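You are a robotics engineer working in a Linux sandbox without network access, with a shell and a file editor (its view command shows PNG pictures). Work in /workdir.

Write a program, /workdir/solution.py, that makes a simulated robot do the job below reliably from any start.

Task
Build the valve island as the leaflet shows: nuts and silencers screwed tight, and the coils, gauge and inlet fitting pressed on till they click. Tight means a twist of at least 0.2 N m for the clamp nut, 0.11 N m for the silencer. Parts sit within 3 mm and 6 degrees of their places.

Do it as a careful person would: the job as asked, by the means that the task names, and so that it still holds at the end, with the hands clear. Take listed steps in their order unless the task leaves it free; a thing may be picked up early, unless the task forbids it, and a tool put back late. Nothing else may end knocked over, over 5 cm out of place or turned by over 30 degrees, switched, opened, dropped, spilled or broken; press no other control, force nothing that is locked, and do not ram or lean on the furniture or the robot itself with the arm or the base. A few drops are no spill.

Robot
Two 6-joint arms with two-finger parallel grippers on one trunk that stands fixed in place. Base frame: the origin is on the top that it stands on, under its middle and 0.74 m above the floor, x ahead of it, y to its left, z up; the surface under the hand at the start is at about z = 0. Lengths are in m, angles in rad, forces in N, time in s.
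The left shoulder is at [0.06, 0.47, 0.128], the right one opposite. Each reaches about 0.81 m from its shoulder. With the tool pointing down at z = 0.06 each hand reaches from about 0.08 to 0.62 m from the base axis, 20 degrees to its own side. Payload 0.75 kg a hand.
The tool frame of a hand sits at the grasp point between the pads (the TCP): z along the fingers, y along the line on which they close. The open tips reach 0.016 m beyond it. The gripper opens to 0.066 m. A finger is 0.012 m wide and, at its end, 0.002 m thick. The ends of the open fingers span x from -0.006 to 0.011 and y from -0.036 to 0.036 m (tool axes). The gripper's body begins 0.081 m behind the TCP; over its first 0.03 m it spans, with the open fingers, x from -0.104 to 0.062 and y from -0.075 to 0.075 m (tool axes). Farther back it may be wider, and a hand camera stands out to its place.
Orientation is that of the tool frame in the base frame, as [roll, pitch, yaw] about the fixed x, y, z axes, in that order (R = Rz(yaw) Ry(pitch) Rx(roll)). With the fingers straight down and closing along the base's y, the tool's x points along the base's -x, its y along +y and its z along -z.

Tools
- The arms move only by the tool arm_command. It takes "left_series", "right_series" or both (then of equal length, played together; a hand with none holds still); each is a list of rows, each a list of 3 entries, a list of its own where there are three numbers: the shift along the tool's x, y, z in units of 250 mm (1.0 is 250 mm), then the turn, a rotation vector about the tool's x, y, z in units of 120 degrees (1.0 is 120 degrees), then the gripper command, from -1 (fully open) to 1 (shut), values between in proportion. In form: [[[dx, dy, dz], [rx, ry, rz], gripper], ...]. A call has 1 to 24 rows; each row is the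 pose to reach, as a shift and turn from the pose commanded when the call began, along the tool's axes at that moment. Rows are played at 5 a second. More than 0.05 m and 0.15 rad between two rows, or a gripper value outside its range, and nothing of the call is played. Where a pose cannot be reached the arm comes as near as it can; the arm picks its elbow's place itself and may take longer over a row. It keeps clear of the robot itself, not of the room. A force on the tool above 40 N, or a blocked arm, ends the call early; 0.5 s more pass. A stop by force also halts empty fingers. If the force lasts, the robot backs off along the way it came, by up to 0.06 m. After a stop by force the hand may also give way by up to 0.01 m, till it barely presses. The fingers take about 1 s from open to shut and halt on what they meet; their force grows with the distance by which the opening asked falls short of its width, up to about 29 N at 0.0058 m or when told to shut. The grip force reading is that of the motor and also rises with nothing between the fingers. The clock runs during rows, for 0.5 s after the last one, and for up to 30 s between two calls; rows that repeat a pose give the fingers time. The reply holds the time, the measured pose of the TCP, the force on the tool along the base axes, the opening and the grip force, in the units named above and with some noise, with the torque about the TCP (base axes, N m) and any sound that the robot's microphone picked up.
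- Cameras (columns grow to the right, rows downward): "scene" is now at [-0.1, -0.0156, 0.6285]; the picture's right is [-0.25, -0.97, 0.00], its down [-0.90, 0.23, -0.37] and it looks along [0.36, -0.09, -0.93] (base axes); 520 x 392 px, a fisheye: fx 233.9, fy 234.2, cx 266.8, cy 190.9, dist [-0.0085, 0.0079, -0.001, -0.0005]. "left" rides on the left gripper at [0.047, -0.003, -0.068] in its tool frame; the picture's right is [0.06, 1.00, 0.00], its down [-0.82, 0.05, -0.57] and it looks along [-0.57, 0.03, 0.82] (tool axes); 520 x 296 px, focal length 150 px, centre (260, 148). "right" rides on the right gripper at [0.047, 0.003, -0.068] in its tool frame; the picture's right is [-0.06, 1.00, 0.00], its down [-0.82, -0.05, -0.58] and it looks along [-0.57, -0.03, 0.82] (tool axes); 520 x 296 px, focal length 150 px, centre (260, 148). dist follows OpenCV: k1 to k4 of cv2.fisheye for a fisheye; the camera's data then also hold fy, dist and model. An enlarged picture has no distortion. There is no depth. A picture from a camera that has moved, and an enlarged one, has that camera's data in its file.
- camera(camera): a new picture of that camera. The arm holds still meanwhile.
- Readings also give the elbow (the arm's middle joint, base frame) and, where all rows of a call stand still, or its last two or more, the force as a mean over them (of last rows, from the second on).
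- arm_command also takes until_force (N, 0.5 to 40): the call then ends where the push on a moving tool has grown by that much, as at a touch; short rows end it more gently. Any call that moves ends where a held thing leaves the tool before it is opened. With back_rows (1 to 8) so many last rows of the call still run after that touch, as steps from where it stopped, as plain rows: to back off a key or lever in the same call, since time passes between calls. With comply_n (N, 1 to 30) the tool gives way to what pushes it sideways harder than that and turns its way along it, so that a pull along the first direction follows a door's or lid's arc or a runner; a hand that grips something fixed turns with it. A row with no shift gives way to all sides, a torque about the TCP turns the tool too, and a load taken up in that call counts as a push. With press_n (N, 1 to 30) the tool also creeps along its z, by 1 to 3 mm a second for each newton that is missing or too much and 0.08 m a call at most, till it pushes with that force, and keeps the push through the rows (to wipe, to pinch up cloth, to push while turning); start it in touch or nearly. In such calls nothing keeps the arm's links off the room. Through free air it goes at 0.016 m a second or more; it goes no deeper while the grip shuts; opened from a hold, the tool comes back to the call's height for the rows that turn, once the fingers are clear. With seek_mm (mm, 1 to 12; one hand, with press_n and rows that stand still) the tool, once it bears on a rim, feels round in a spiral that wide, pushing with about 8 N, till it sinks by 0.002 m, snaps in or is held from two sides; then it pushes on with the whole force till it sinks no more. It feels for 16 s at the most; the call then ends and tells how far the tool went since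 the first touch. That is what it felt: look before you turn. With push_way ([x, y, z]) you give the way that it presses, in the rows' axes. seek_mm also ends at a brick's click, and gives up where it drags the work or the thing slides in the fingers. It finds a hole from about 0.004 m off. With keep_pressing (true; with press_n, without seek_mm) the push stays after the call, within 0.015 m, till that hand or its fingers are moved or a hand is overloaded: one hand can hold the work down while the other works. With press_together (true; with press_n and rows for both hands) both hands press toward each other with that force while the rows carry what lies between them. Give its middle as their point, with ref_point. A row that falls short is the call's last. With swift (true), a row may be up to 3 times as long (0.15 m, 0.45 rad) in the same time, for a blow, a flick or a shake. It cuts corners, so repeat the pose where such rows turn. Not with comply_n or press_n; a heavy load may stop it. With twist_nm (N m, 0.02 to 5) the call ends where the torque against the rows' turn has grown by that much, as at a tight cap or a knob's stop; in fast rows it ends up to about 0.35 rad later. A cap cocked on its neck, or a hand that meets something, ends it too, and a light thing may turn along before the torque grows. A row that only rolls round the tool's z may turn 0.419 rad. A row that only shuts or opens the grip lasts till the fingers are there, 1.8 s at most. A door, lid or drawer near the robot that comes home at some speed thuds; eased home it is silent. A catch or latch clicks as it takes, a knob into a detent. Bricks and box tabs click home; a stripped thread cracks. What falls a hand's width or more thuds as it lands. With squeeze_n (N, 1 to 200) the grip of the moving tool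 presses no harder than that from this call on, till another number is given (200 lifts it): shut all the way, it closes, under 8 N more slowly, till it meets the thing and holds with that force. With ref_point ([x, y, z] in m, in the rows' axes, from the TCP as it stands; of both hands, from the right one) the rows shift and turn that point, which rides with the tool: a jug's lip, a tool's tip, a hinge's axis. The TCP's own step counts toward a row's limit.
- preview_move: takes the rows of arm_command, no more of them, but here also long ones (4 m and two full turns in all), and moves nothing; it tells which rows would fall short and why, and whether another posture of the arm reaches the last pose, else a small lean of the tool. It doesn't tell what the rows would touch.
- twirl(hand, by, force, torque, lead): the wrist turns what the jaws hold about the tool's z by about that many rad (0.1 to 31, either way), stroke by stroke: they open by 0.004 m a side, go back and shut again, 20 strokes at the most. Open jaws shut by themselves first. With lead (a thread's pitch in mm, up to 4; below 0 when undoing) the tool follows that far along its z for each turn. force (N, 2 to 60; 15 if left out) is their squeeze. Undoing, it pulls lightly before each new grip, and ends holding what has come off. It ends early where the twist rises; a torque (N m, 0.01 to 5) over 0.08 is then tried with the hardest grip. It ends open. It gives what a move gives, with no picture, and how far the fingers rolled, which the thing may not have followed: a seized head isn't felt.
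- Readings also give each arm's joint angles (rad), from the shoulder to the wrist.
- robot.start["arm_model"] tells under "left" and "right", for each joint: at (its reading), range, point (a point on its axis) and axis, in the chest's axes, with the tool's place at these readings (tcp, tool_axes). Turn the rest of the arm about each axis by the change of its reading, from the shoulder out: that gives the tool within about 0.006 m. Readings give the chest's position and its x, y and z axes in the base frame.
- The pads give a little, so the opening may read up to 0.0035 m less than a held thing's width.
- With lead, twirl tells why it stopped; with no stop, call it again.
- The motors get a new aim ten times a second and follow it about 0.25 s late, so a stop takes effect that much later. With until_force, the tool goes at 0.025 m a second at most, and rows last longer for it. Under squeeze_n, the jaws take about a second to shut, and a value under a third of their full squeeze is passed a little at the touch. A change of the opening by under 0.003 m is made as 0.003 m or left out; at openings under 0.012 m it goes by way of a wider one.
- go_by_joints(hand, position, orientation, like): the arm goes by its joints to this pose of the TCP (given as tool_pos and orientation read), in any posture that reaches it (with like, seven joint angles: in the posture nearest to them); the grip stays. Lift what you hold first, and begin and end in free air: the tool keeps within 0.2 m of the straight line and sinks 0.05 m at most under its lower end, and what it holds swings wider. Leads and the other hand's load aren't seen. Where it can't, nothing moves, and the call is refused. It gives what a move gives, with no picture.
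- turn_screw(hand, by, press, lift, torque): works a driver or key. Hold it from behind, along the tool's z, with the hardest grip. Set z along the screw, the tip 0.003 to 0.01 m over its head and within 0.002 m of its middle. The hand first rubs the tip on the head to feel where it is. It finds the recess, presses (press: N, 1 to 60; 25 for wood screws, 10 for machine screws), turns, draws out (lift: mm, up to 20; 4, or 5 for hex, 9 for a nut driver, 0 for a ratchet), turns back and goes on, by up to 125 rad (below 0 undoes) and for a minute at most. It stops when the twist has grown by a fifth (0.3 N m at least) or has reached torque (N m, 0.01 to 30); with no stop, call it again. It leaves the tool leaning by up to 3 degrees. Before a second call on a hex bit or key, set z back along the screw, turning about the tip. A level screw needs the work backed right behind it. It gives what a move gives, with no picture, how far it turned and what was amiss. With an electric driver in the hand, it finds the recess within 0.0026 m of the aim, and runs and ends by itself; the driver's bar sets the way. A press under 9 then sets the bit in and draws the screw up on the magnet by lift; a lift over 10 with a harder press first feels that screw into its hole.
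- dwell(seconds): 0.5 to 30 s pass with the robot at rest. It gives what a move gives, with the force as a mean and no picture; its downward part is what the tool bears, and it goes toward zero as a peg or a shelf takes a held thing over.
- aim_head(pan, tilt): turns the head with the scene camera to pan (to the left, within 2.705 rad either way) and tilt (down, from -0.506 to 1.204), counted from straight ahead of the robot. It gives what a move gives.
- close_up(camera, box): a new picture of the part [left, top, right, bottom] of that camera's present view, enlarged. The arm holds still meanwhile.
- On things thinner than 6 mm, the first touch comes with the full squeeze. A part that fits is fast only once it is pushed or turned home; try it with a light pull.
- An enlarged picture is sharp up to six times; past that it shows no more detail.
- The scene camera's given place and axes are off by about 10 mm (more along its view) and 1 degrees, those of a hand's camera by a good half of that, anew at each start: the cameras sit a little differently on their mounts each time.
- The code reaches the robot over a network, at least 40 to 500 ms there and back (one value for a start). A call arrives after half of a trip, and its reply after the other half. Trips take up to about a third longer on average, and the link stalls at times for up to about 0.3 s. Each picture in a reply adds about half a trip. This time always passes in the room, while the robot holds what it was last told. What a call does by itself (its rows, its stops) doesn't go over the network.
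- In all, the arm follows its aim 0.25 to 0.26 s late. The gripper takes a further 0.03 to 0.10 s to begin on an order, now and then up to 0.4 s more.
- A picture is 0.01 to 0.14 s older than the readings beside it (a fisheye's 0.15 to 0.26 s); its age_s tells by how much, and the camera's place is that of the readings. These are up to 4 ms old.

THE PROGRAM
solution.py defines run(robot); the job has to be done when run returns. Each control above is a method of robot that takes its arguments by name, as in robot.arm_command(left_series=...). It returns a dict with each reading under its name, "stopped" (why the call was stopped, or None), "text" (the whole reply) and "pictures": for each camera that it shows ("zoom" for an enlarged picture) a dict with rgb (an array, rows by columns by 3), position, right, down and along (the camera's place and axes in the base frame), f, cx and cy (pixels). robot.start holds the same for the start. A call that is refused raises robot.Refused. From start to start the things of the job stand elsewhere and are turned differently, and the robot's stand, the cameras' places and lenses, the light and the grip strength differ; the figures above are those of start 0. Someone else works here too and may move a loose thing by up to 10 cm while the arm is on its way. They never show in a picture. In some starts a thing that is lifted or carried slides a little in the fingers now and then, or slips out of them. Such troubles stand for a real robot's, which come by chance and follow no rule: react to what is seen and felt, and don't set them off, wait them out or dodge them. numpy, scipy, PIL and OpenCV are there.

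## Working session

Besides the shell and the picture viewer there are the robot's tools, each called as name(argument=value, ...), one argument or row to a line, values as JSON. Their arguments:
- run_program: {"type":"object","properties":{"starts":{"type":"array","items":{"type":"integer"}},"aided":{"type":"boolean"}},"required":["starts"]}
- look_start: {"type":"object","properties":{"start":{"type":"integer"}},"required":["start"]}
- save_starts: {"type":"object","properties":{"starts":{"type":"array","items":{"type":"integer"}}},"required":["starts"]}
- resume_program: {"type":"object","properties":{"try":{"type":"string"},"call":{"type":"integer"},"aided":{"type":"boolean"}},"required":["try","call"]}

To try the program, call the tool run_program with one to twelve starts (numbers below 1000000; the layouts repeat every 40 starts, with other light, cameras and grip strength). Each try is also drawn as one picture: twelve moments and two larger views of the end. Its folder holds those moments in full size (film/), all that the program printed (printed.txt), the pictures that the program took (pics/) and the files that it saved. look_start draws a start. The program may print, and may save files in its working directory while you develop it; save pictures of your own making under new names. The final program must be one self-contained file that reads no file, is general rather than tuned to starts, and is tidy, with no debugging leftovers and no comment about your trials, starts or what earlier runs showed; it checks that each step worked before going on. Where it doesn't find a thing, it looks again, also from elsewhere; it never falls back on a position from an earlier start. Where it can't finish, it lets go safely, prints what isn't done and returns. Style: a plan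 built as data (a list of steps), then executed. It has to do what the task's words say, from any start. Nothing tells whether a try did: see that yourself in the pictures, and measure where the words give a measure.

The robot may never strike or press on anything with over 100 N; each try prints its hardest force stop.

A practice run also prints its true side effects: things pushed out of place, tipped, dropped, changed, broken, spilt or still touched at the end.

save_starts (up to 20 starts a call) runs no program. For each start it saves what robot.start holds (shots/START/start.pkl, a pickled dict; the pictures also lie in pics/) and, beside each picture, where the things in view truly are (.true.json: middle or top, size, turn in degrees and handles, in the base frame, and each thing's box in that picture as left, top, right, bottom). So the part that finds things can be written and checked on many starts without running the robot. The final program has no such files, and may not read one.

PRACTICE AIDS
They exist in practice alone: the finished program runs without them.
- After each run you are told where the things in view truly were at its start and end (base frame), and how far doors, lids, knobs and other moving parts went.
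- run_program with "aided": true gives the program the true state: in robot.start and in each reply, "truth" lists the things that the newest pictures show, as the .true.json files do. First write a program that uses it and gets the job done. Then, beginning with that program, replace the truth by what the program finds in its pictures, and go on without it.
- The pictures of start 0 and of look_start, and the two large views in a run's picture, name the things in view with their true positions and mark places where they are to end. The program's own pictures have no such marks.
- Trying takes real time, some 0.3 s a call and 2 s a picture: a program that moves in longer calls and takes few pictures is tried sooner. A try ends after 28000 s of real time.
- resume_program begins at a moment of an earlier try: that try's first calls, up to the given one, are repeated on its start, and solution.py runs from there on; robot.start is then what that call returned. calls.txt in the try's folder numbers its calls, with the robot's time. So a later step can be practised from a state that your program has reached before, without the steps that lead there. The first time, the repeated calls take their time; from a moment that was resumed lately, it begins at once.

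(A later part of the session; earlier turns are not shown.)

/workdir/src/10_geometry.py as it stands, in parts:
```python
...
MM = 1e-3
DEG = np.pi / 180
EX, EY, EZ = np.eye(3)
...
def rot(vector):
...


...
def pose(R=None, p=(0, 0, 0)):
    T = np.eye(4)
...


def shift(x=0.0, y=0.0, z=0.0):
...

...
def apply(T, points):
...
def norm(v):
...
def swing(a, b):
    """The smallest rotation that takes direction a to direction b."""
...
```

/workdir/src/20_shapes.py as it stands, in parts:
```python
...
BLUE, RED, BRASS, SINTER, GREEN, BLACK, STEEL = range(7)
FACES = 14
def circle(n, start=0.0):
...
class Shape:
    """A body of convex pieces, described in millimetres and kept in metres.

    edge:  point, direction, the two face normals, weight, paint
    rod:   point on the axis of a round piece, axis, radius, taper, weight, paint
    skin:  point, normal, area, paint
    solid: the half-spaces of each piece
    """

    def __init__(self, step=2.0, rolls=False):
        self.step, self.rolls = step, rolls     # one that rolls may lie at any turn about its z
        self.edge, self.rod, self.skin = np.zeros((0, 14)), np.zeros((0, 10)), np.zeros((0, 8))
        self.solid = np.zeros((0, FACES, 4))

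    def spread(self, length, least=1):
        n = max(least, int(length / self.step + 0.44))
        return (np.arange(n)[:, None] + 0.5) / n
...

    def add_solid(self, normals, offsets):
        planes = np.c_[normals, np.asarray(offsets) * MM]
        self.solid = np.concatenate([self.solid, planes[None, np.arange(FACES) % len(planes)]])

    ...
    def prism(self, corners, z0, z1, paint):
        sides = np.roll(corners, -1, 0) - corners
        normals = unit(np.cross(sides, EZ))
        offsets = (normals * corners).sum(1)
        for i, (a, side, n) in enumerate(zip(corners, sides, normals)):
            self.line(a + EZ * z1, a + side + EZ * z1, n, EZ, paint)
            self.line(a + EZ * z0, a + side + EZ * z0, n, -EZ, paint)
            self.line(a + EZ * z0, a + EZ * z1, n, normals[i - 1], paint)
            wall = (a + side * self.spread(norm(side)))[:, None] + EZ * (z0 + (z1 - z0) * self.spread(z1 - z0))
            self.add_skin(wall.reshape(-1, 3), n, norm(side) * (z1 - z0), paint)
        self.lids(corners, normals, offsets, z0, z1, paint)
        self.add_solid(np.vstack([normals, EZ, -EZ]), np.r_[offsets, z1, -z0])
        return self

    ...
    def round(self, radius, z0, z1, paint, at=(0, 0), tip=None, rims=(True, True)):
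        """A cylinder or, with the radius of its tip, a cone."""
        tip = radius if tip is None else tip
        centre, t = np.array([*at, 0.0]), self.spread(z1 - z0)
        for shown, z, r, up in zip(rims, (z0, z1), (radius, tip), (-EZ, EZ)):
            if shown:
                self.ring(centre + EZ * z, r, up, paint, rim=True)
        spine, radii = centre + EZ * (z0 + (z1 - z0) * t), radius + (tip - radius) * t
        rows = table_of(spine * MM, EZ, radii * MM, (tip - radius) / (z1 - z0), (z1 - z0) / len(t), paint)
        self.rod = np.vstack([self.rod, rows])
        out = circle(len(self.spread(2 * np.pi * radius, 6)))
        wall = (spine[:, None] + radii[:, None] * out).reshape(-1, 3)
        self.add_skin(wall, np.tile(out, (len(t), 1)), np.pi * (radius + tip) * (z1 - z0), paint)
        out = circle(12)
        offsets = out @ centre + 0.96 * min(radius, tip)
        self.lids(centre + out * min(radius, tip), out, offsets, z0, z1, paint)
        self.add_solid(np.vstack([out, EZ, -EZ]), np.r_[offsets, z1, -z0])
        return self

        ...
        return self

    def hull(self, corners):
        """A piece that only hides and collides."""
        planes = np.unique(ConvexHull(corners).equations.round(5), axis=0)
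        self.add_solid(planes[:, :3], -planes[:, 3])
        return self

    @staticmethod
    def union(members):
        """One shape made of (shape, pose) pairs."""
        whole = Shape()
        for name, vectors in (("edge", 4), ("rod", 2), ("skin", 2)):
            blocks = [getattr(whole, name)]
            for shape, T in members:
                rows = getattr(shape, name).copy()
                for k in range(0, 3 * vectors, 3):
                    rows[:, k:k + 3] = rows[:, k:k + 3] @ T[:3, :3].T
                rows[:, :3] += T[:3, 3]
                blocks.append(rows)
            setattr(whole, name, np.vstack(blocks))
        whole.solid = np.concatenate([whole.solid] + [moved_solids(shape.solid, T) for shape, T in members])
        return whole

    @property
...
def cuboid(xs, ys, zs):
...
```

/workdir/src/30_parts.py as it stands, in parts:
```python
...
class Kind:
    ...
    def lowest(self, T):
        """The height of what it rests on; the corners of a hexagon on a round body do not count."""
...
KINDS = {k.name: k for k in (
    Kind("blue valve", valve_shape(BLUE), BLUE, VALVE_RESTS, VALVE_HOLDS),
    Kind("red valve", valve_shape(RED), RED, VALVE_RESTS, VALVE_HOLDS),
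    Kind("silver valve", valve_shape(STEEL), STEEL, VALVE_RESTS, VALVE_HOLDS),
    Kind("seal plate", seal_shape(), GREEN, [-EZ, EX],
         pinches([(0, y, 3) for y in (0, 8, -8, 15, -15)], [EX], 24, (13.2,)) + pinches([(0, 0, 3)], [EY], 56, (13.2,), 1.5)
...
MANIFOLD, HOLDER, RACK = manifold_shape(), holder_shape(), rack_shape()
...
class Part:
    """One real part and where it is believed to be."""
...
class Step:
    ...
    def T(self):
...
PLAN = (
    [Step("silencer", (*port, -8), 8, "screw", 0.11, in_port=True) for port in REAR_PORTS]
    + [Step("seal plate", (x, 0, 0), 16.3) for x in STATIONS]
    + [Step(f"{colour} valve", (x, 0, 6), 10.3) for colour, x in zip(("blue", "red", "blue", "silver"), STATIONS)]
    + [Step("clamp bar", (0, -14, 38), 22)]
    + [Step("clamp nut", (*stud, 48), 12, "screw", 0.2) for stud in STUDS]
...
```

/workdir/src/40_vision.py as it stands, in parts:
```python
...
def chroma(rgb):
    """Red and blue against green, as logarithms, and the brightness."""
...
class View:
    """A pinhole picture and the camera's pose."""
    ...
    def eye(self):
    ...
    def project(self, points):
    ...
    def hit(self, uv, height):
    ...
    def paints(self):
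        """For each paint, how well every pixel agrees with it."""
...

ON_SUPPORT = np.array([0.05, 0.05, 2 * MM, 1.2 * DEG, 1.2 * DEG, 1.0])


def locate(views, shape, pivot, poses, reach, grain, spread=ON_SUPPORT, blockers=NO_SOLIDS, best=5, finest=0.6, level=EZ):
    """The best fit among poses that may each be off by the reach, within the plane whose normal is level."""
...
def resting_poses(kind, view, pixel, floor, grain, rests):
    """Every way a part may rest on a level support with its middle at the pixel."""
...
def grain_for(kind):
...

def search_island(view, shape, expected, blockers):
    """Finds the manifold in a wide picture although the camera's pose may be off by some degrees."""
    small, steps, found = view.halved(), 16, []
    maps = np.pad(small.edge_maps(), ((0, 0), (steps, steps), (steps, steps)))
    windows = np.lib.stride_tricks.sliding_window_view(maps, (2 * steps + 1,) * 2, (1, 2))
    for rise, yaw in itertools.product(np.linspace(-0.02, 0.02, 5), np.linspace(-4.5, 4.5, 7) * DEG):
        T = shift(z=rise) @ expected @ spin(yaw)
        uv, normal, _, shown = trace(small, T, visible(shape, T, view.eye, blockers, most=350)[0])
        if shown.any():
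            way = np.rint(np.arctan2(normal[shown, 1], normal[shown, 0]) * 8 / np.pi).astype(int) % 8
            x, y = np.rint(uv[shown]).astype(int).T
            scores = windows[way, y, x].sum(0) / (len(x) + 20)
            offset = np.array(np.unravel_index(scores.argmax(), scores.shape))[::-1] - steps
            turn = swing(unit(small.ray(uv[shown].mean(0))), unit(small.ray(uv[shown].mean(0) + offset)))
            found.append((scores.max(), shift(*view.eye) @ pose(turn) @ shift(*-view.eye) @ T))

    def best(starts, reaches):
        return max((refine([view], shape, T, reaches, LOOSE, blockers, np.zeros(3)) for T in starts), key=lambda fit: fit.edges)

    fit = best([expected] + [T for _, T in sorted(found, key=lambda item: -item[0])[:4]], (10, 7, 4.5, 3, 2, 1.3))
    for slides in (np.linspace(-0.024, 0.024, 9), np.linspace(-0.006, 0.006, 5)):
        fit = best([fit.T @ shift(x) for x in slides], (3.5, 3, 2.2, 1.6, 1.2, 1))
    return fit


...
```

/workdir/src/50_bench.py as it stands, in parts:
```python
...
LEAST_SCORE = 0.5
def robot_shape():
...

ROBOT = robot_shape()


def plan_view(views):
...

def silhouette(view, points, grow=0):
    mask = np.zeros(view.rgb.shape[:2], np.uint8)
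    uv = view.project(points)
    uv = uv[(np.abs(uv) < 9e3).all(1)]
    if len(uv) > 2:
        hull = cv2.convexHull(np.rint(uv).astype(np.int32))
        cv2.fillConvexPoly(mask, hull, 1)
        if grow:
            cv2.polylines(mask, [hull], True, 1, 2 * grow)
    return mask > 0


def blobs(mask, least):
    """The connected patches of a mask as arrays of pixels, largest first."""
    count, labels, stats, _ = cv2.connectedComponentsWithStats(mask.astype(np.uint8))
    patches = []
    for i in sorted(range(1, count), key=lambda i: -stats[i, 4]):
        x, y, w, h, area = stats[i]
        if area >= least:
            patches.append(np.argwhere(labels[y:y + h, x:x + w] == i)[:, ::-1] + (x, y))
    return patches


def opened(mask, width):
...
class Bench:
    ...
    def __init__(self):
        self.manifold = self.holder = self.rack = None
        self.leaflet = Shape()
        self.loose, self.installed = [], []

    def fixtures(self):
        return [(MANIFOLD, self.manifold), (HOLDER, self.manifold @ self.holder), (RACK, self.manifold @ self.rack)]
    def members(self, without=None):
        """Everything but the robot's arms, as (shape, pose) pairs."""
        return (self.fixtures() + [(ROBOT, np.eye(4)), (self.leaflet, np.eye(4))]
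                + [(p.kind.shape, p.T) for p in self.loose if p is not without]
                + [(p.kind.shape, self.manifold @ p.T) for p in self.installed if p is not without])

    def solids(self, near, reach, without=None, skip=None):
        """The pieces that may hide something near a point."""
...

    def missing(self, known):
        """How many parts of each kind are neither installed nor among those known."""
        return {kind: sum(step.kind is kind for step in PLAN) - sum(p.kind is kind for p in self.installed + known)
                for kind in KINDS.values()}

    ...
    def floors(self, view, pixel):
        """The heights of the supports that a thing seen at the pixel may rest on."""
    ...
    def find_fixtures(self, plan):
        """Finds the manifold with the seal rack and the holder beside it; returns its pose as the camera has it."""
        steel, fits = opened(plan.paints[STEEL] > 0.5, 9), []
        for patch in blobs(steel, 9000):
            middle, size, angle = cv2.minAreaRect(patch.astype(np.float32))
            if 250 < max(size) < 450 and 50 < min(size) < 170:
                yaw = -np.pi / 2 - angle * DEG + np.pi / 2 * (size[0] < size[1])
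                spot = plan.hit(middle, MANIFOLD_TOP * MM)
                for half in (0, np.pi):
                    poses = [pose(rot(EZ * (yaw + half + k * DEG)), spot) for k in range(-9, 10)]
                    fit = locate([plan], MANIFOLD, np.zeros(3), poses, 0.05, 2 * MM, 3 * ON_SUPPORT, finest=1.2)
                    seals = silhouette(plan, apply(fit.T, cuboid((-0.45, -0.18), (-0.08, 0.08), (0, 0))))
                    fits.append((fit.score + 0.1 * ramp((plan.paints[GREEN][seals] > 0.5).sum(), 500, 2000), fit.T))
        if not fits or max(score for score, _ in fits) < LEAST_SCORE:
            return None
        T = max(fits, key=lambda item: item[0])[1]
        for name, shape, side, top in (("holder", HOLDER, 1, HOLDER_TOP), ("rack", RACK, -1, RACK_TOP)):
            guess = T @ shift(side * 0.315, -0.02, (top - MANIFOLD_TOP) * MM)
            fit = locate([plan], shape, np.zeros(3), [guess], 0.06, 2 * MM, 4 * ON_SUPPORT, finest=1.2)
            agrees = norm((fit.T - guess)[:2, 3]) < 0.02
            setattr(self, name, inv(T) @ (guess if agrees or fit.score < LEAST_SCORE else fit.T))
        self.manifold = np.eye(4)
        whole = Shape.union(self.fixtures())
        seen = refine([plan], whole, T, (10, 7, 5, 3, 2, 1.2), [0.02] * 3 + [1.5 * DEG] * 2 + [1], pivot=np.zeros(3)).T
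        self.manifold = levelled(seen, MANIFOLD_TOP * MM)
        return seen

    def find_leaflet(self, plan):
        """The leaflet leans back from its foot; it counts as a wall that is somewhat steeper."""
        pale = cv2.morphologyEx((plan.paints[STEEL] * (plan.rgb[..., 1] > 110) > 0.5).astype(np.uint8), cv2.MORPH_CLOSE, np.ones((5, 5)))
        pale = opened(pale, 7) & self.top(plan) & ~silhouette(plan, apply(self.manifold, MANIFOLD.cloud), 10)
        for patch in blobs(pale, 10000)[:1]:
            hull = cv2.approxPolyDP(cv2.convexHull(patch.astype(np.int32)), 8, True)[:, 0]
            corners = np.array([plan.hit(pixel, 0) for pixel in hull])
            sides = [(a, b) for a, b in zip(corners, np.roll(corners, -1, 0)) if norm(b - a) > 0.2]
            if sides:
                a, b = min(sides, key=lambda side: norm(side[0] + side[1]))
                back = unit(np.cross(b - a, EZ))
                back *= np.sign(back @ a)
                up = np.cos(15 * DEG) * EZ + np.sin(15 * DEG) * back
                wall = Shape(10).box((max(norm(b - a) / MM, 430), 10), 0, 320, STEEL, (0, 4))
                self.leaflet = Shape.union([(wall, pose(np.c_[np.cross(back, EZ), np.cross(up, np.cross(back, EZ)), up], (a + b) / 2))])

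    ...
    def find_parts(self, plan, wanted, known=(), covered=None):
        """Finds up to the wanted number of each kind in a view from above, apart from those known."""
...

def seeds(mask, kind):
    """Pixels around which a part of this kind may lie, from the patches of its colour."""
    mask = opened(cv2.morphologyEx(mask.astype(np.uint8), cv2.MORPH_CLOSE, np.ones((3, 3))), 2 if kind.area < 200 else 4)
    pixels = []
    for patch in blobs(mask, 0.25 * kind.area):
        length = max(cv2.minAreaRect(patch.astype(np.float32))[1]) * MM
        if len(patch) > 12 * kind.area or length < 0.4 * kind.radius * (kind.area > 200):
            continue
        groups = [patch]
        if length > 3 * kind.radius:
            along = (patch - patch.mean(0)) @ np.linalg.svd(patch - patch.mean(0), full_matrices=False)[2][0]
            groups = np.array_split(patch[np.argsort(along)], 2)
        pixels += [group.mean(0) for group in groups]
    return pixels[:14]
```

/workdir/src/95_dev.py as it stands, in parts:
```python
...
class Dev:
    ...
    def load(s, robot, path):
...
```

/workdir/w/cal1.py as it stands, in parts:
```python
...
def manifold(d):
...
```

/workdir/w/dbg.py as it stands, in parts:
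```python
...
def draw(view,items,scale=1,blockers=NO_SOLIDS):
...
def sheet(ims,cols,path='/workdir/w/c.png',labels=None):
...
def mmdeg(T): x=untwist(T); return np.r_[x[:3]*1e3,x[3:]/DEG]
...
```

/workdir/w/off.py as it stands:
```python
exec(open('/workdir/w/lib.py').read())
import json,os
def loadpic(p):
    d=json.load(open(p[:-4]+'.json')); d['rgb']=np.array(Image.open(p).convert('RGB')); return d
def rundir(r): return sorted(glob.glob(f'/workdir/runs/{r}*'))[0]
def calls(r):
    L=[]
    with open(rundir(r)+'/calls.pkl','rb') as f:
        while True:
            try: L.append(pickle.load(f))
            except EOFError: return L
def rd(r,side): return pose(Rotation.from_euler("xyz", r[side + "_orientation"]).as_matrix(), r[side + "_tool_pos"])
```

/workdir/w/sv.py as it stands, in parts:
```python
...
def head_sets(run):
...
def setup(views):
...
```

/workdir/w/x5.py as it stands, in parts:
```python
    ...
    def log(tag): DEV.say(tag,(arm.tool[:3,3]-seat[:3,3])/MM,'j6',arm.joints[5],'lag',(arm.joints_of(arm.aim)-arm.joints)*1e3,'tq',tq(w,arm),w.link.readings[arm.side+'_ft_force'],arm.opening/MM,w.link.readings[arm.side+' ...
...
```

View /workdir/w/c.png

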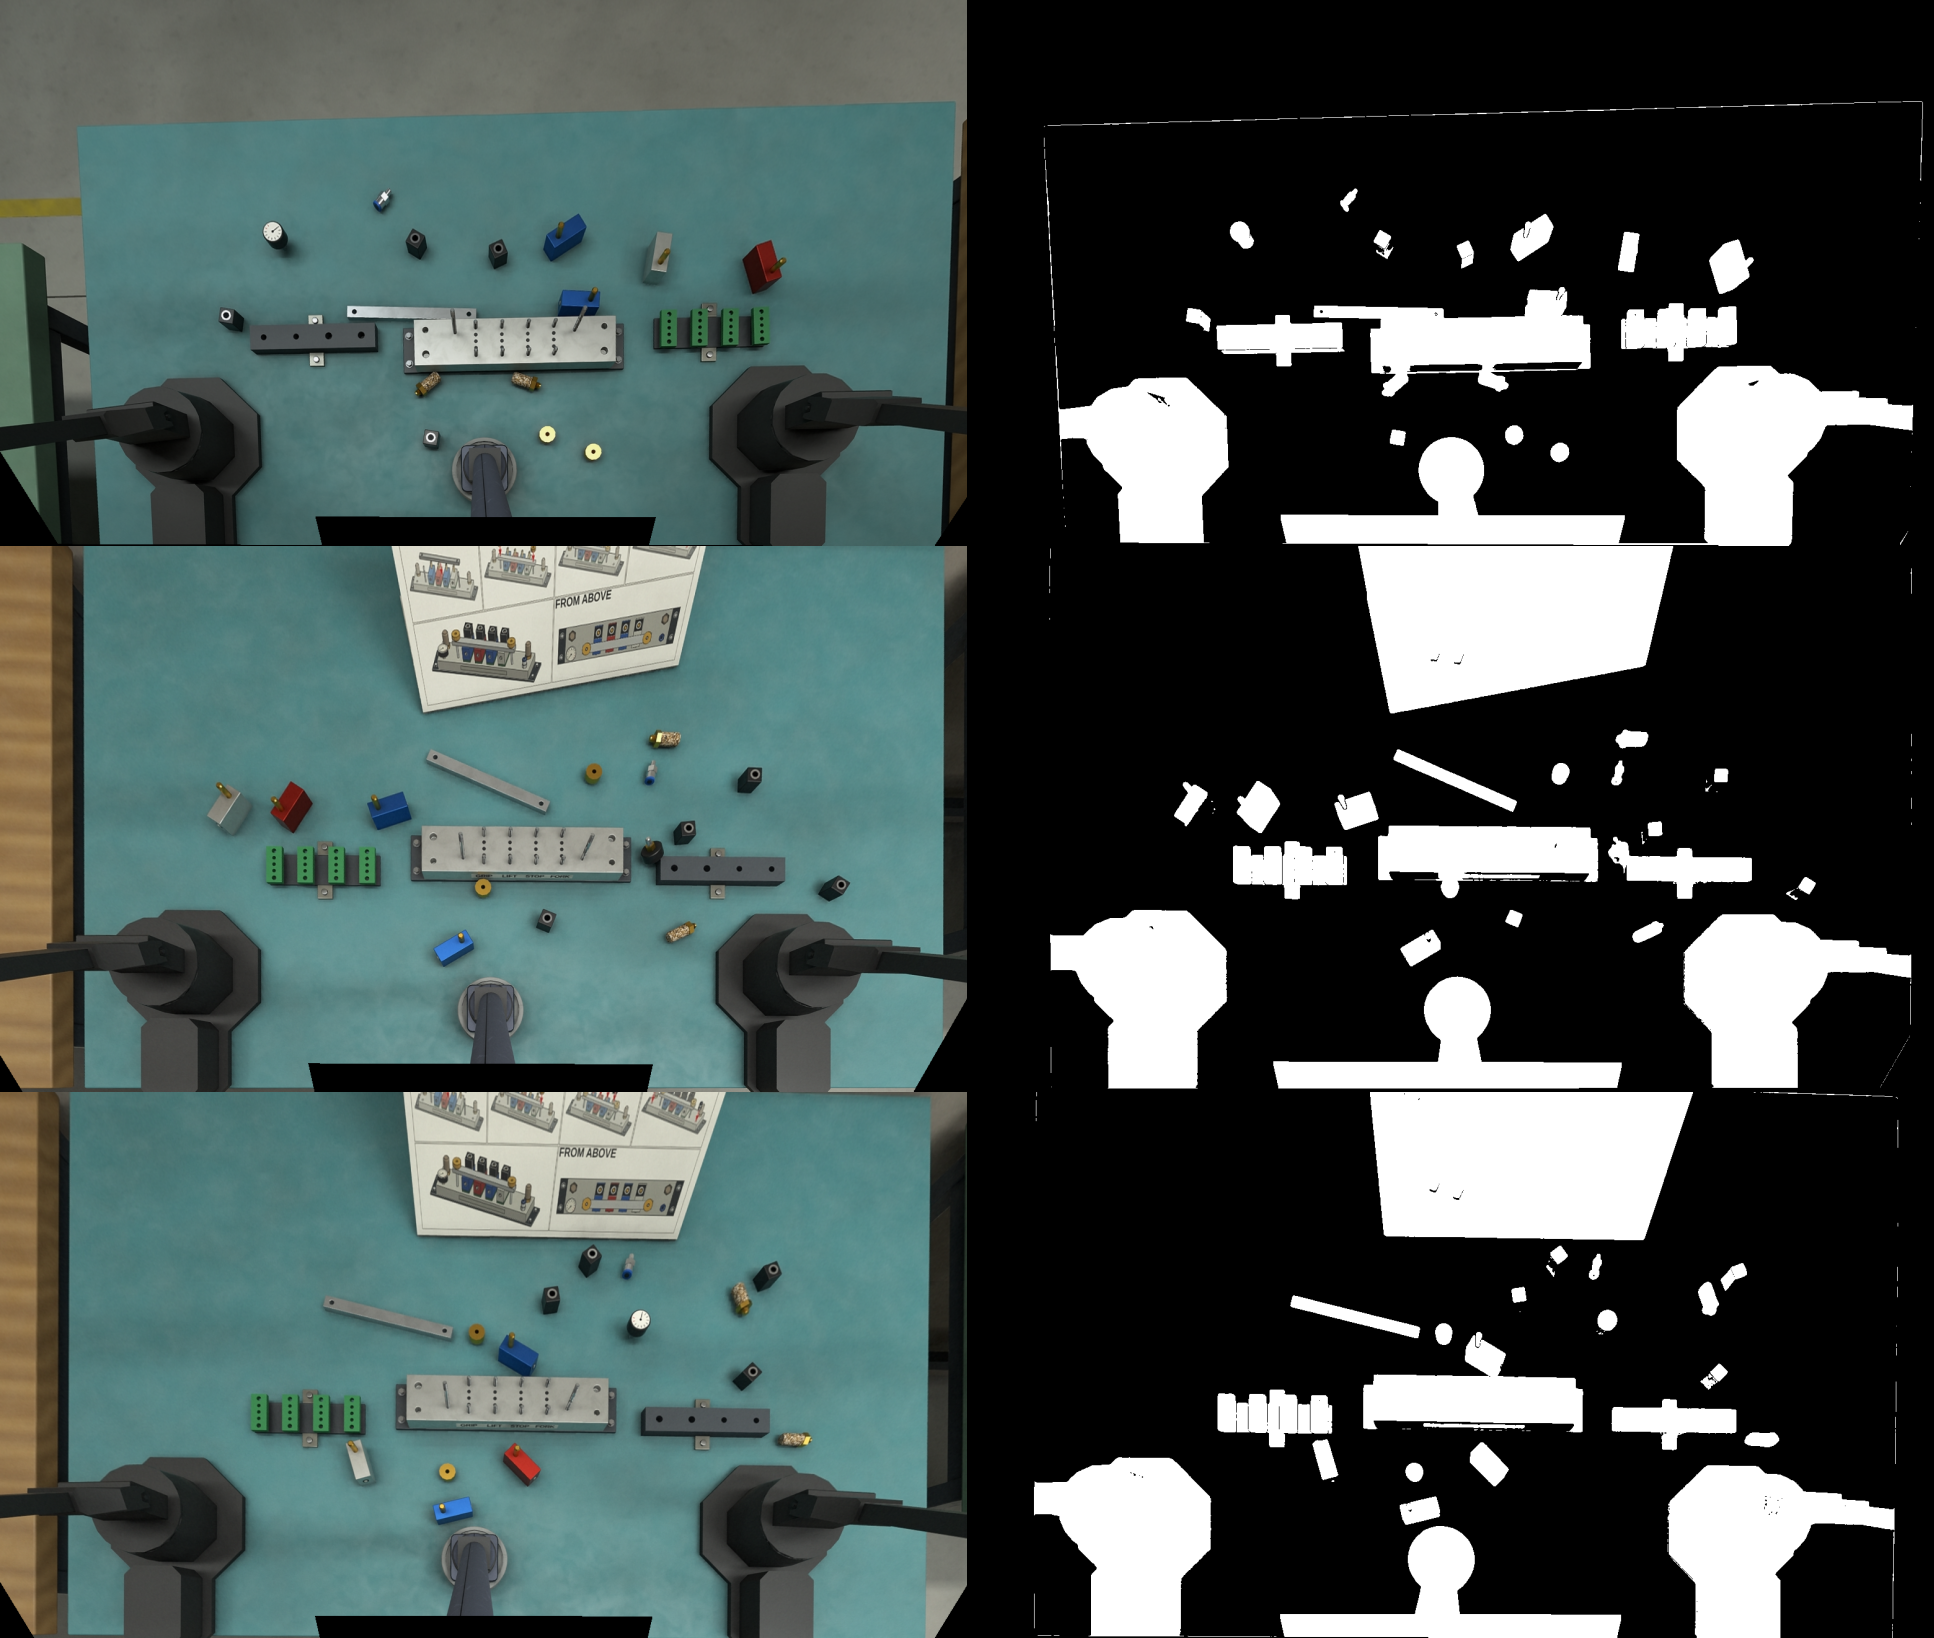

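```bash
cd /workdir; python3 - <<'E'
import re
def sub(path,a,b,cnt=1):
    s=open(path).read(); assert a in s,(path,a); open(path,'w').write(s.replace(a,b) if cnt==0 else s.replace(a,b,cnt))
p='src/20_shapes.py'
sub(p,'''    solid: the half-spaces of each piece
''','''    solid: the half-spaces of each piece
    pieces: the corners of each piece
''')
sub(p,"        self.solid = np.zeros((0, FACES, 4))\n","        self.solid, self.pieces = np.zeros((0, FACES, 4)), []\n")
sub(p,'''    def add_solid(self, normals, offsets):
''','''    def add_solid(self, normals, offsets, corners):
        self.pieces.append(np.vstack(corners) * MM)
''')
sub(p,"self.add_solid(np.vstack([normals, EZ, -EZ]), np.r_[offsets, z1, -z0])","self.add_solid(np.vstack([normals, EZ, -EZ]), np.r_[offsets, z1, -z0], [corners + EZ * z0, corners + EZ * z1])")
sub(p,"self.add_solid(np.vstack([out, EZ, -EZ]), np.r_[offsets, z1, -z0])","ends = [centre + out * radius + EZ * z0, centre + out * tip + EZ * z1]\n        self.add_solid(np.vstack([out, EZ, -EZ]), np.r_[offsets, z1, -z0], ends)")
sub(p,"self.add_solid(planes[:, :3], -planes[:, 3])","self.add_solid(planes[:, :3], -planes[:, 3], [corners])")
sub(p,"        return whole\n","        whole.pieces = [apply(T, piece) for shape, T in members for piece in shape.pieces]\n        return whole\n")
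s=open('src/50_bench.py').read()
a=s.index('def silhouette'); b=s.index('def blobs')
s=s[:a]+'''def silhouette(view, pieces, T=np.eye(4), grow=0):
    """The pixels that convex pieces cover."""
    mask = np.zeros(view.rgb.shape[:2], np.uint8)
    for corners in pieces:
        uv = view.project(apply(T, corners))
        uv = uv[(np.abs(uv) < 9e3).all(1)]
        if len(uv) > 2:
            hull = cv2.convexHull(np.rint(uv).astype(np.int32))
            cv2.fillConvexPoly(mask, hull, 1)
            if grow:
                cv2.polylines(mask, [hull], True, 1, 2 * grow)
    return mask > 0


def bench_top(plan):
    """The pixels within the outline of the bench's teal top, and those of them that show something else."""
    red, blue, light = chroma(plan.rgb)
    teal, top = (red < -0.19) & (np.abs(blue) < 0.16), np.zeros(light.shape, np.uint8)
    patches = blobs(opened(teal & (light > 45), 9), 1500)
    if patches:
        cv2.fillConvexPoly(top, cv2.convexHull(np.vstack(patches).astype(np.int32)), 1)
        teal &= light > 0.45 * np.median(light[teal])
    top = (cv2.erode(top, np.ones((7, 7))) > 0) & np.isfinite(light)
    return top, top & ~teal


'''+s[b:]
s=s.replace("seals = silhouette(plan, apply(fit.T, cuboid((-0.45, -0.18), (-0.08, 0.08), (0, 0))))","seals = silhouette(plan, [cuboid((-0.45, -0.18), (-0.08, 0.08), (0,))], fit.T)")
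s=s.replace("self.top(plan) & ~silhouette(plan, apply(self.manifold, MANIFOLD.cloud), 10)","bench_top(plan)[0] & ~silhouette(plan, MANIFOLD.pieces, self.manifold, 10)")
a=s.index('    @staticmethod\n    def top')
s=s[:a]+'''    def find_parts(self, plan, view, covered=()):
        """Adds the missing parts that a picture shows; returns where it shows other things that lie about.

        plan is the picture as seen from above; covered holds convex pieces that block the view.
        """
        top, other = bench_top(plan)
        free = top & ~silhouette(plan, ROBOT.pieces + self.leaflet.pieces + list(covered), grow=3) & ~opened(other & self.beyond(plan), 75)
        for part in self.loose + [Part(p.kind, self.manifold @ p.T) for p in self.installed]:
            free &= ~silhouette(plan, part.kind.shape.pieces, part.T, 3)
        plain = ~silhouette(plan, Shape.union(self.fixtures()).pieces, grow=2)
        deck = silhouette(plan, [cuboid((-0.153, 0.153), (-0.032, 0.032), (0,))], self.manifold)
        things = (other & plain) | (plan.paints[:BLACK] > 0.5).any(0) | opened(deck & (plan.paints[BLACK] > 0.7), 13)
        tried = []
        for stage in range(4):
            wanted, candidates = self.missing(), []
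            leftovers = [patch.mean(0) for patch in lumps(things & free)]
            for kind in (k for k in KINDS.values() if wanted[k] > 0):
                for pixel in seeds((plan.paints[kind.paint] > 0.5) & things & free, kind) if stage < 2 else leftovers:
                    if not any(k is kind and again == (stage == 3) and norm(pixel - p) < 5 for k, p, again in tried):
                        tried.append((kind, pixel, stage == 3))
                        candidates += self.guesses(view, kind, view.project(plan.hit(pixel, 0)), tumbled=stage == 3)
            while candidates:
                merits = [merit_of(plan, part, things & free, plain & free) if wanted[part.kind] > 0 else 0 for part in candidates]
                part = candidates[np.argmax(merits)]
                if max(merits) < LEAST_SCORE - 0.06 * (stage > 1):
                    break
                self.loose.append(part)
                wanted[part.kind] -= 1
                free &= ~silhouette(plan, part.kind.shape.pieces, part.T, 3)
                candidates = [p for p, merit in zip(candidates, merits) if merit > 0.3 and p is not part]
        return [plan.hit(patch.mean(0), 0.01) * (1, 1, 0) for patch in lumps(things & free)]

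    def beyond(self, plan):
        """The pixels that are well away from the manifold."""
        return ~silhouette(plan, MANIFOLD.pieces, self.manifold, 4)

    def guesses(self, view, kind, pixel, tumbled):
        """The best fits of a part at a pixel, one for each support that it may lie on."""
        parts = []
        for floor in self.floors(view, pixel):
            blockers = self.solids(view.hit(pixel, floor), 0.07 + kind.radius)
            search = locate_tumbled if tumbled else locate_resting
            fit = search([view], kind, pixel, floor, max(0.45 * kind.radius, 0.018), blockers, 1.2)
            parts.append(Part(kind, shift(z=floor - kind.lowest(fit.T)) @ fit.T, fit.score))
        return parts


def merit_of(plan, part, things, plain):
    """A fit's score, corrected by how well the part's outline matches what lies on the bench."""
    uv = plan.project(apply(part.T, part.kind.corners))
    (left, top), (right, bottom) = np.clip([uv.min(0) - 8, uv.max(0) + 8], 0, plan.size).astype(int)
    window = np.s_[top:bottom, left:right]
    if part.score < 0.3 or min(right - left, bottom - top) < 12:
        return 0.0
    crop = View(plan.rgb[window], plan.f, plan.centre - (left, top), plan.T)
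    inside, near = (silhouette(crop, part.kind.shape.pieces, part.T, grow) for grow in (0, 5))
    common = (inside & things[window]).sum()
    if common < 0.3 * inside.sum() + 1:
        return 0.0
    agreement = common / ((inside & plain[window]) | (near & things[window])).sum()
    return part.score + 0.4 * (agreement - 0.75) + 0.04 * np.log(part.kind.radius / 0.025)


def lumps(mask):
    """The patches of a mask that are about the size of a part."""
    return [patch for patch in blobs(opened(mask, 6), 110) if len(patch) < 5000][:12]


'''+s[s.index('def seeds'):]
s=s.replace('''    def missing(self, known):
        """How many parts of each kind are neither installed nor among those known."""
        return {kind: sum(step.kind is kind for step in PLAN) - sum(p.kind is kind for p in self.installed + known)''','''    def missing(self):
        """How many parts of each kind are not accounted for."""
        return {kind: sum(step.kind is kind for step in PLAN) - sum(p.kind is kind for p in self.installed + self.loose)''')
s=s.replace("        self.loose, self.installed = [], []\n","        self.loose, self.installed = [], []\n        self.strays = []        # places of things that were noticed but not recognised\n")
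s=s.replace("+ [(p.kind.shape, p.T) for p in self.loose if p is not without]","+ [(STRAY, shift(*place)) for place in self.strays]\n                + [(p.kind.shape, p.T) for p in self.loose if p is not without]")
s=s.replace("ROBOT = robot_shape()\n","ROBOT = robot_shape()\nSTRAY = Shape(4).round(10, 0, 20, BLACK)\n")
open('src/50_bench.py','w').write(s)
p='src/40_vision.py'
sub(p,'''def search_island(''','''def locate_tumbled(views, kind, pixel, floor, reach, blockers, finest=0.6):
    """The best fit of a part that may lean on something in any way."""
    k = np.arange(200 if kind.shape.rolls else 160) + 0.5
    z, around = 1 - 2 * k / len(k), k * np.pi * (3 - np.sqrt(5))
    directions = np.c_[np.sqrt(1 - z * z) * np.cos(around), np.sqrt(1 - z * z) * np.sin(around), z]
    if kind.shape.rolls:
        axes = [swing(EZ, direction) for direction in directions]
    else:
        sector = (around % (2 * np.pi) < 2 * np.pi / kind.turns + 0.2) & ((z < 0.1) | (not kind.flips))
        axes = [rot(EZ * yaw) @ swing(down, -EZ) for down in directions[sector] for yaw in np.arange(20) * 18 * DEG]
    poses = []
    for R in axes:
        height = floor - ((kind.corners - kind.centre) @ R[2]).min()
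        poses.append(pose(R, views[0].hit(pixel, height) - R @ kind.centre))
    fit = locate(views, kind.shape, kind.centre, poses, reach, 1.3 * grain_for(kind), LEANING, blockers, 10, finest)
    fit.score -= 0.05
    return fit


def search_island(''')
sub(p,"ON_SUPPORT = np.array([0.05, 0.05, 2 * MM, 1.2 * DEG, 1.2 * DEG, 1.0])\n","ON_SUPPORT = np.array([0.05, 0.05, 2 * MM, 1.2 * DEG, 1.2 * DEG, 1.0])\nLEANING = np.array([0.05, 0.05, 4 * MM, 12 * DEG, 12 * DEG, 1.0])\n")
E
cat > w/sv2.py <<'E'
exec(open('/workdir/w/sv.py').read())
ims=[]
for run in sys.argv[1:]:
    w,plan=setup(head_sets(run)[0]); b=w.bench; t=time.time(); st=b.find_parts(plan,plan)
    print(run,len(b.loose),'t %.1f'%(time.time()-t),[(p.kind.name,round(float(p.score),2),int(np.degrees(np.arccos(np.clip(p.T[2,2],-1,1))))) for p in b.loose if p.score<.68 or p.kind.shape.rolls],'missing',[k.name for k,n in b.missing().items() if n>0],'strays',np.round(st,3).tolist())
    im=draw(plan,[(p.kind.shape,p.T) for p in b.loose])
    for s in st: cv2.circle(im,tuple(plan.project(s+EZ*.01).astype(int).tolist()),18,(255,0,255),2)
    ims.append(cv2.resize(im[130:800,50:1510],None,fx=.68,fy=.68,interpolation=cv2.INTER_AREA))
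sheet(ims,2)
E
export OMP_NUM_THREADS=1 OPENBLAS_NUM_THREADS=1; time python3 w/sv2.py 006_start15 006_start29 006_start7 006_start34 012 007
```

```text
006_start15 19 t 10.4 [('gauge', 0.77, 1), ('silencer', 0.71, 89), ('silencer', 0.71, 89), ('clamp nut', 0.64, 0), ('coil', 0.64, 0), ('inlet fitting', 0.61, 90), ('silver valve', 0.6, 1), ('clamp nut', 0.59, 0)] missing [] strays [[0.079, -0.724, 0.0]]
006_start29 19 t 38.9 [('silencer', 0.73, 89), ('inlet fitting', 0.68, 89), ('silencer', 0.65, 90), ('gauge', 0.68, 138), ('silver valve', 0.48, 116)] missing [] strays [[0.078, -0.718, 0.0], [0.503, -0.014, 0.0], [0.019, -0.058, 0.0], [0.055, -0.024, 0.0], [-0.058, -0.042, 0.0]]
006_start7 19 t 6.9 [('silencer', 0.69, 89), ('gauge', 0.67, 86), ('silencer', 0.61, 89), ('inlet fitting', 0.55, 91)] missing [] strays [[0.089, 0.725, 0.0], [-0.048, 0.537, 0.0], [0.022, -0.055, 0.0], [-0.05, -0.537, 0.0]]
006_start34 19 t 10.1 [('silencer', 0.68, 89), ('gauge', 0.66, 178), ('silencer', 0.61, 89), ('silver valve', 0.58, 0), ('inlet fitting', 0.5, 89)] missing [] strays [[0.086, 0.741, 0.0], [0.155, -0.306, 0.0]]
012 19 t 9.4 [('gauge', 0.77, 1), ('inlet fitting', 0.7, 89), ('silencer', 0.63, 89), ('coil', 0.66, 0), ('silencer', 0.56, 90)] missing [] strays [[0.519, 0.047, 0.0], [0.004, 0.059, 0.0], [0.049, 0.033, 0.0]]Traceback (most recent call last):
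  File "/workdir/w/sv2.py", line 4, in <module>
    w,plan=setup(head_sets(run)[0]); b=w.bench; t=time.time(); st=b.find_parts(plan,plan)
                 ~~~~~~~~~~~~~~^^^
IndexError: list index out of range

real	1m31.154s
user	1m31.593s
sys	0m1.999s
```

View /workdir/w/c.png

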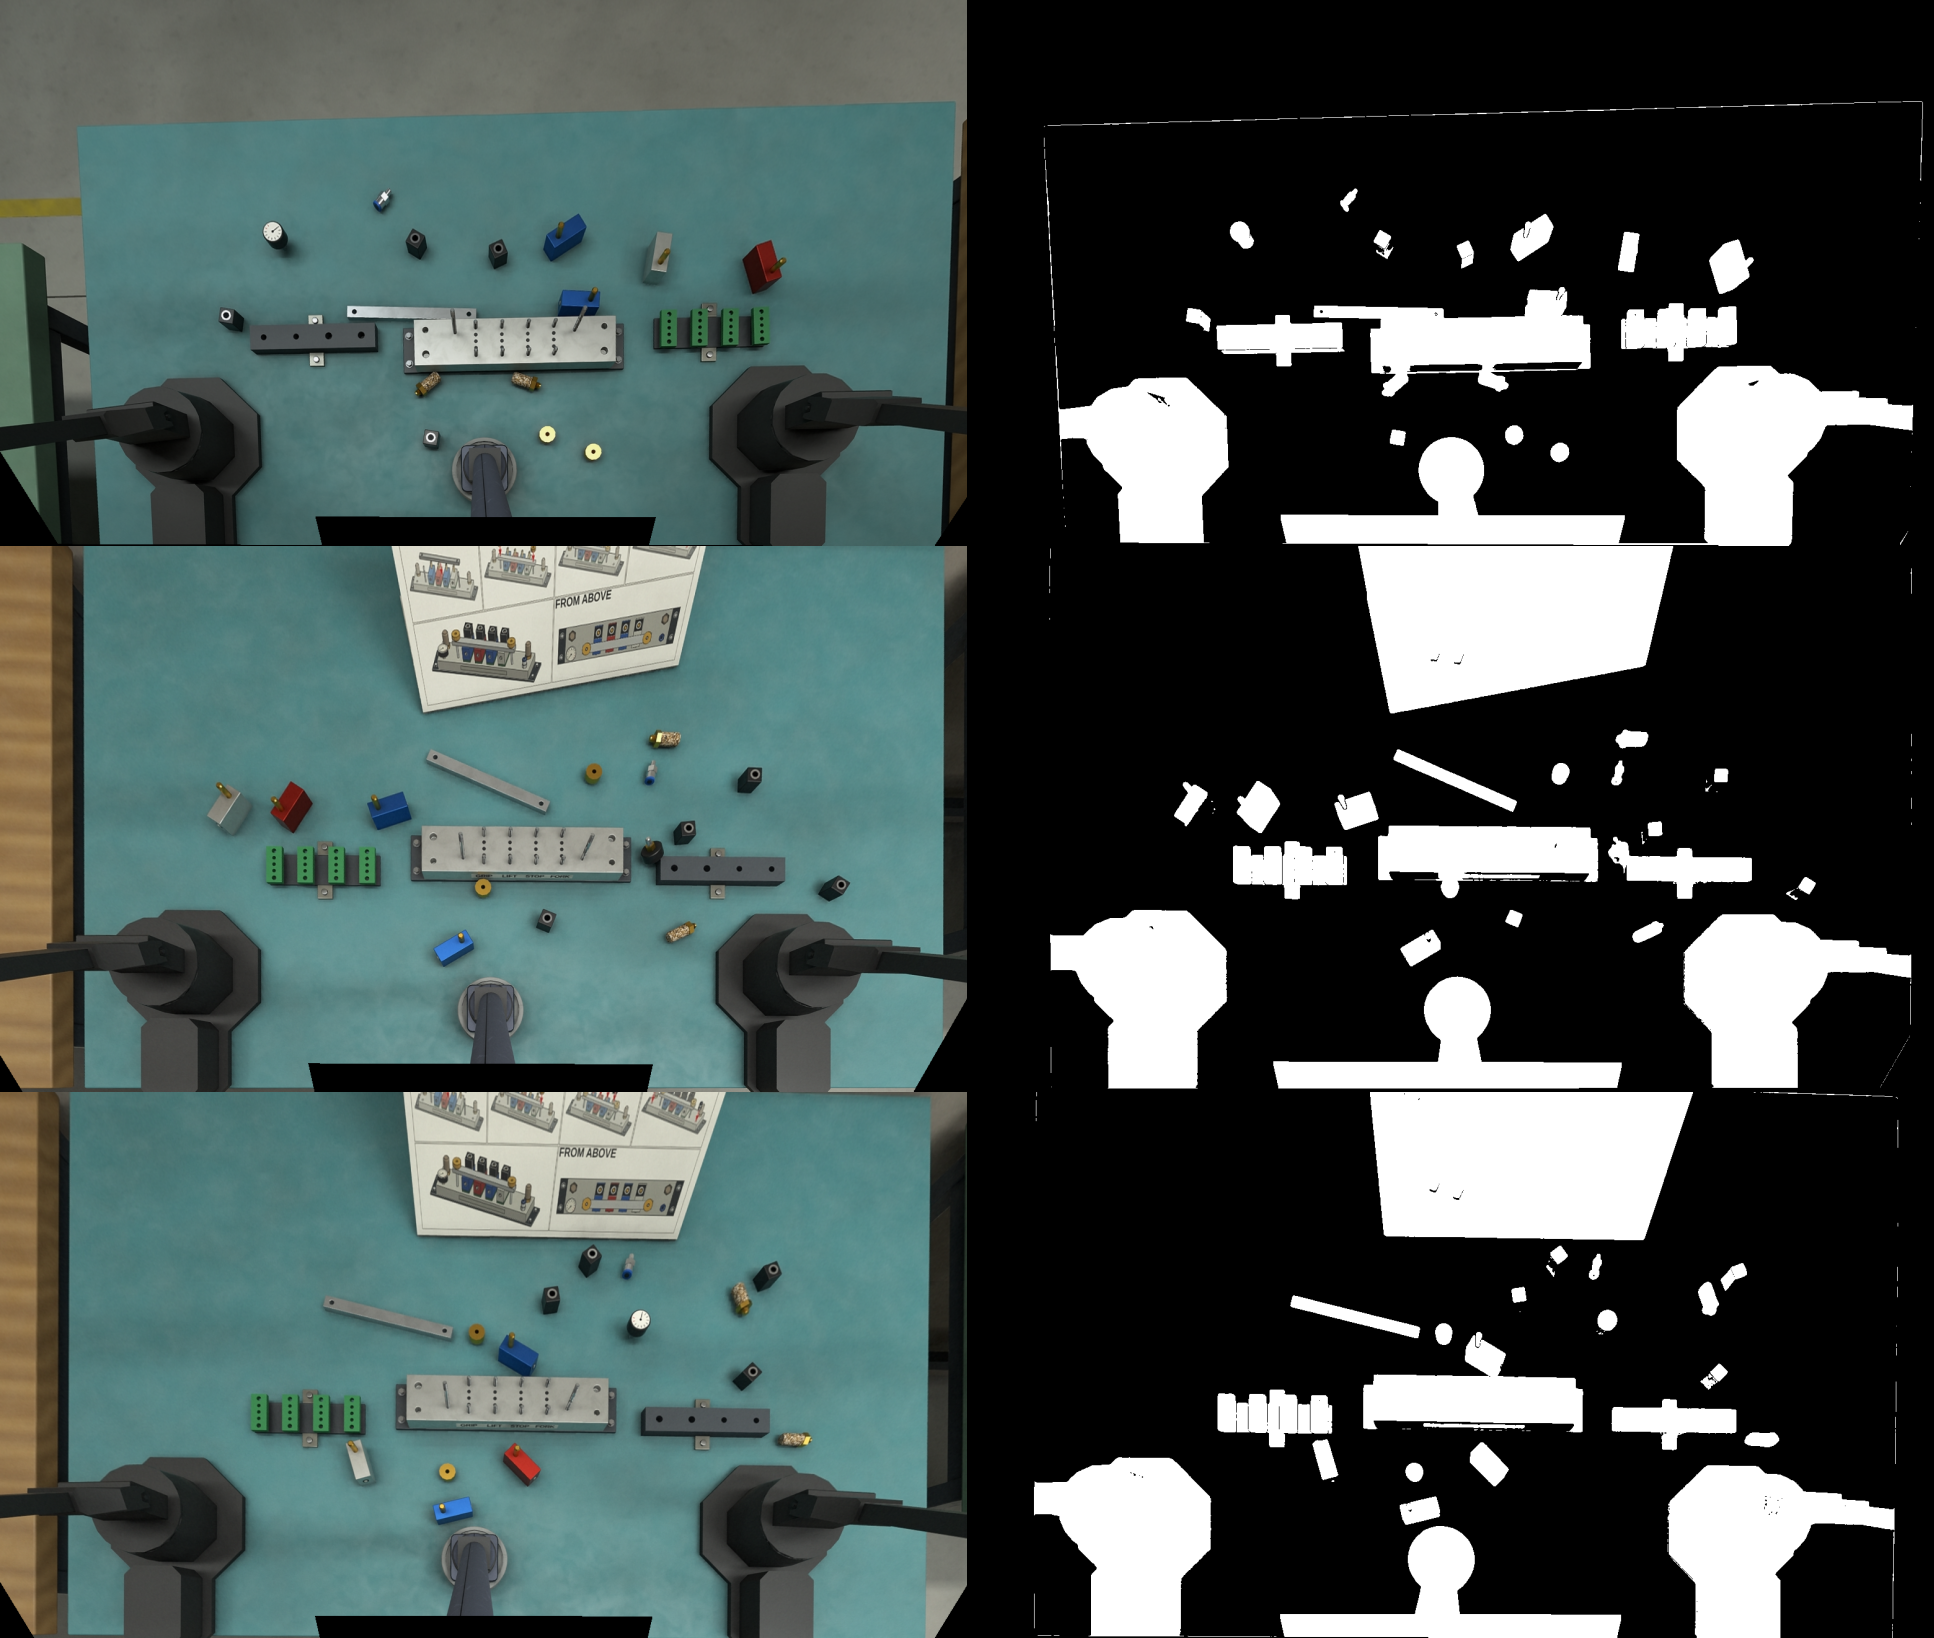

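```bash
cd /workdir; echo "import os
if os.path.exists('/workdir/w/c.png'): os.remove('/workdir/w/c.png')" >> w/dbg.py; cat > w/sv3.py <<'E'
exec(open('/workdir/w/sv.py').read())
ims=[]
for run,s in (('006_start15',15),('006_start29',29),('006_start7',7),('006_start34',34),('012',1)):
    w,plan=setup(head_sets(run)[0]); b=w.bench
    tr=[t for f in glob.glob(f'/workdir/shots/{s}/pics/*.true.json') for t in (lambda j:j if isinstance(j,list) else j['things'])(json.load(open(f))) if 'silver' in t['name']][0]
    P=np.array(tr['middle']); uv=plan.project(P).astype(int); k=KINDS['silver valve']; red,blue,light=chroma(plan.rgb)
    f=locate([plan],k.shape,k.centre,resting_poses(k,plan,uv,0,grain_for(k),k.rests[:1]),.025,grain_for(k),finest=1.2); print(s,tr,f.score,f.edges,mmdeg(f.T))
    win=np.s_[uv[1]-70:uv[1]+70,uv[0]-70:uv[0]+70]; up=lambda a:cv2.resize(a,None,fx=2.5,fy=2.5,interpolation=cv2.INTER_CUBIC)
    print('bench red',np.nanpercentile(red[bench_top(plan)[0]&~bench_top(plan)[1]],[1,10,50,90,99]))
    ims+=[up(draw(plan,[(k.shape,f.T)])[win]),up(np.repeat(np.clip((red[win]+.5)*500,0,255)[...,None],3,2).astype(np.uint8)),up(np.repeat(plan.paints[STEEL][win][...,None]*255,3,2).astype(np.uint8))]
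sheet([ims[i] for r in range(3) for i in range(r,15,3)],5)
E
export OMP_NUM_THREADS=1 OPENBLAS_NUM_THREADS=1; head -c 400 shots/1/pics/000_scene.true.json; python3 w/sv3.py
```

```text
{"time_s": 0.0, "things": [{"name": "clamp bar", "centre": [0.39, 0.14, 0.005], "size": [0.208, 0.018, 0.01], "yaw": 77.0, "tilt": 0, "foot_top_z": [0.0, 0.01], "box": [193, 112, 253, 132]}, {"name": "seal plate", "centre": [0.23, 0.337, 0.017], "size": [0.024, 0.056, 0.006], "yaw": -90.0, "tilt": 0, "foot_top_z": [0.014, 0.02], "box": [151, 154, 162, 171]}, {"name": "blue valve", "centre": [0.325Traceback (most recent call last):
  File "/workdir/w/sv3.py", line 6, in <module>
    P=np.array(tr['middle']); uv=plan.project(P).astype(int); k=KINDS['silver valve']; red,blue,light=chroma(plan.rgb)
               ~~^^^^^^^^^^
KeyError: 'middle'
```

View /workdir/w/c.png

```text
The path /workdir/w/c.png does not exist. Please provide a valid path.
```

```bash
cd /workdir; sed -i "s/tr\['middle'\]/tr['centre']/; s/print(s,tr,/print(s,tr['centre'],tr['yaw'],/" w/sv3.py; export OMP_NUM_THREADS=1 OPENBLAS_NUM_THREADS=1; python3 w/sv3.py
```

```text
15 [0.328, -0.276, 0.028] 81.0 0.6046210336445769 0.6450863787403716 [ 331.9  -272.66   -1.58   -1.43   -0.81   81.4 ]
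bench red [-0.47 -0.44 -0.39 -0.35 -0.28]
29 [0.315, 0.407, 0.028] -123.0 0.5229559154510145 0.5482367008433504 [ 323.1   398.69   -1.11   -0.73    0.33 -124.71]
bench red [-0.47 -0.45 -0.4  -0.34 -0.28]
7 [0.365, 0.318, 0.028] -50.0 0.7550700310000265 0.7823737519075783 [371.51 309.44  -1.52  -0.15   0.54 -50.6 ]
bench red [-0.46 -0.43 -0.39 -0.35 -0.28]
34 [0.154, 0.343, 0.028] 114.0 0.5805956654564668 0.5739556903100617 [158.5  335.62  -2.45   0.46   0.13 114.72]
bench red [-0.48 -0.46 -0.41 -0.36 -0.3 ]
1 [0.153, 0.179, 0.028] -74.0 0.6848260676752691 0.6076203517030572 [155.26 193.97  -2.46   0.7    1.28 -73.7 ]
bench red [-0.48 -0.45 -0.41 -0.36 -0.29]
```

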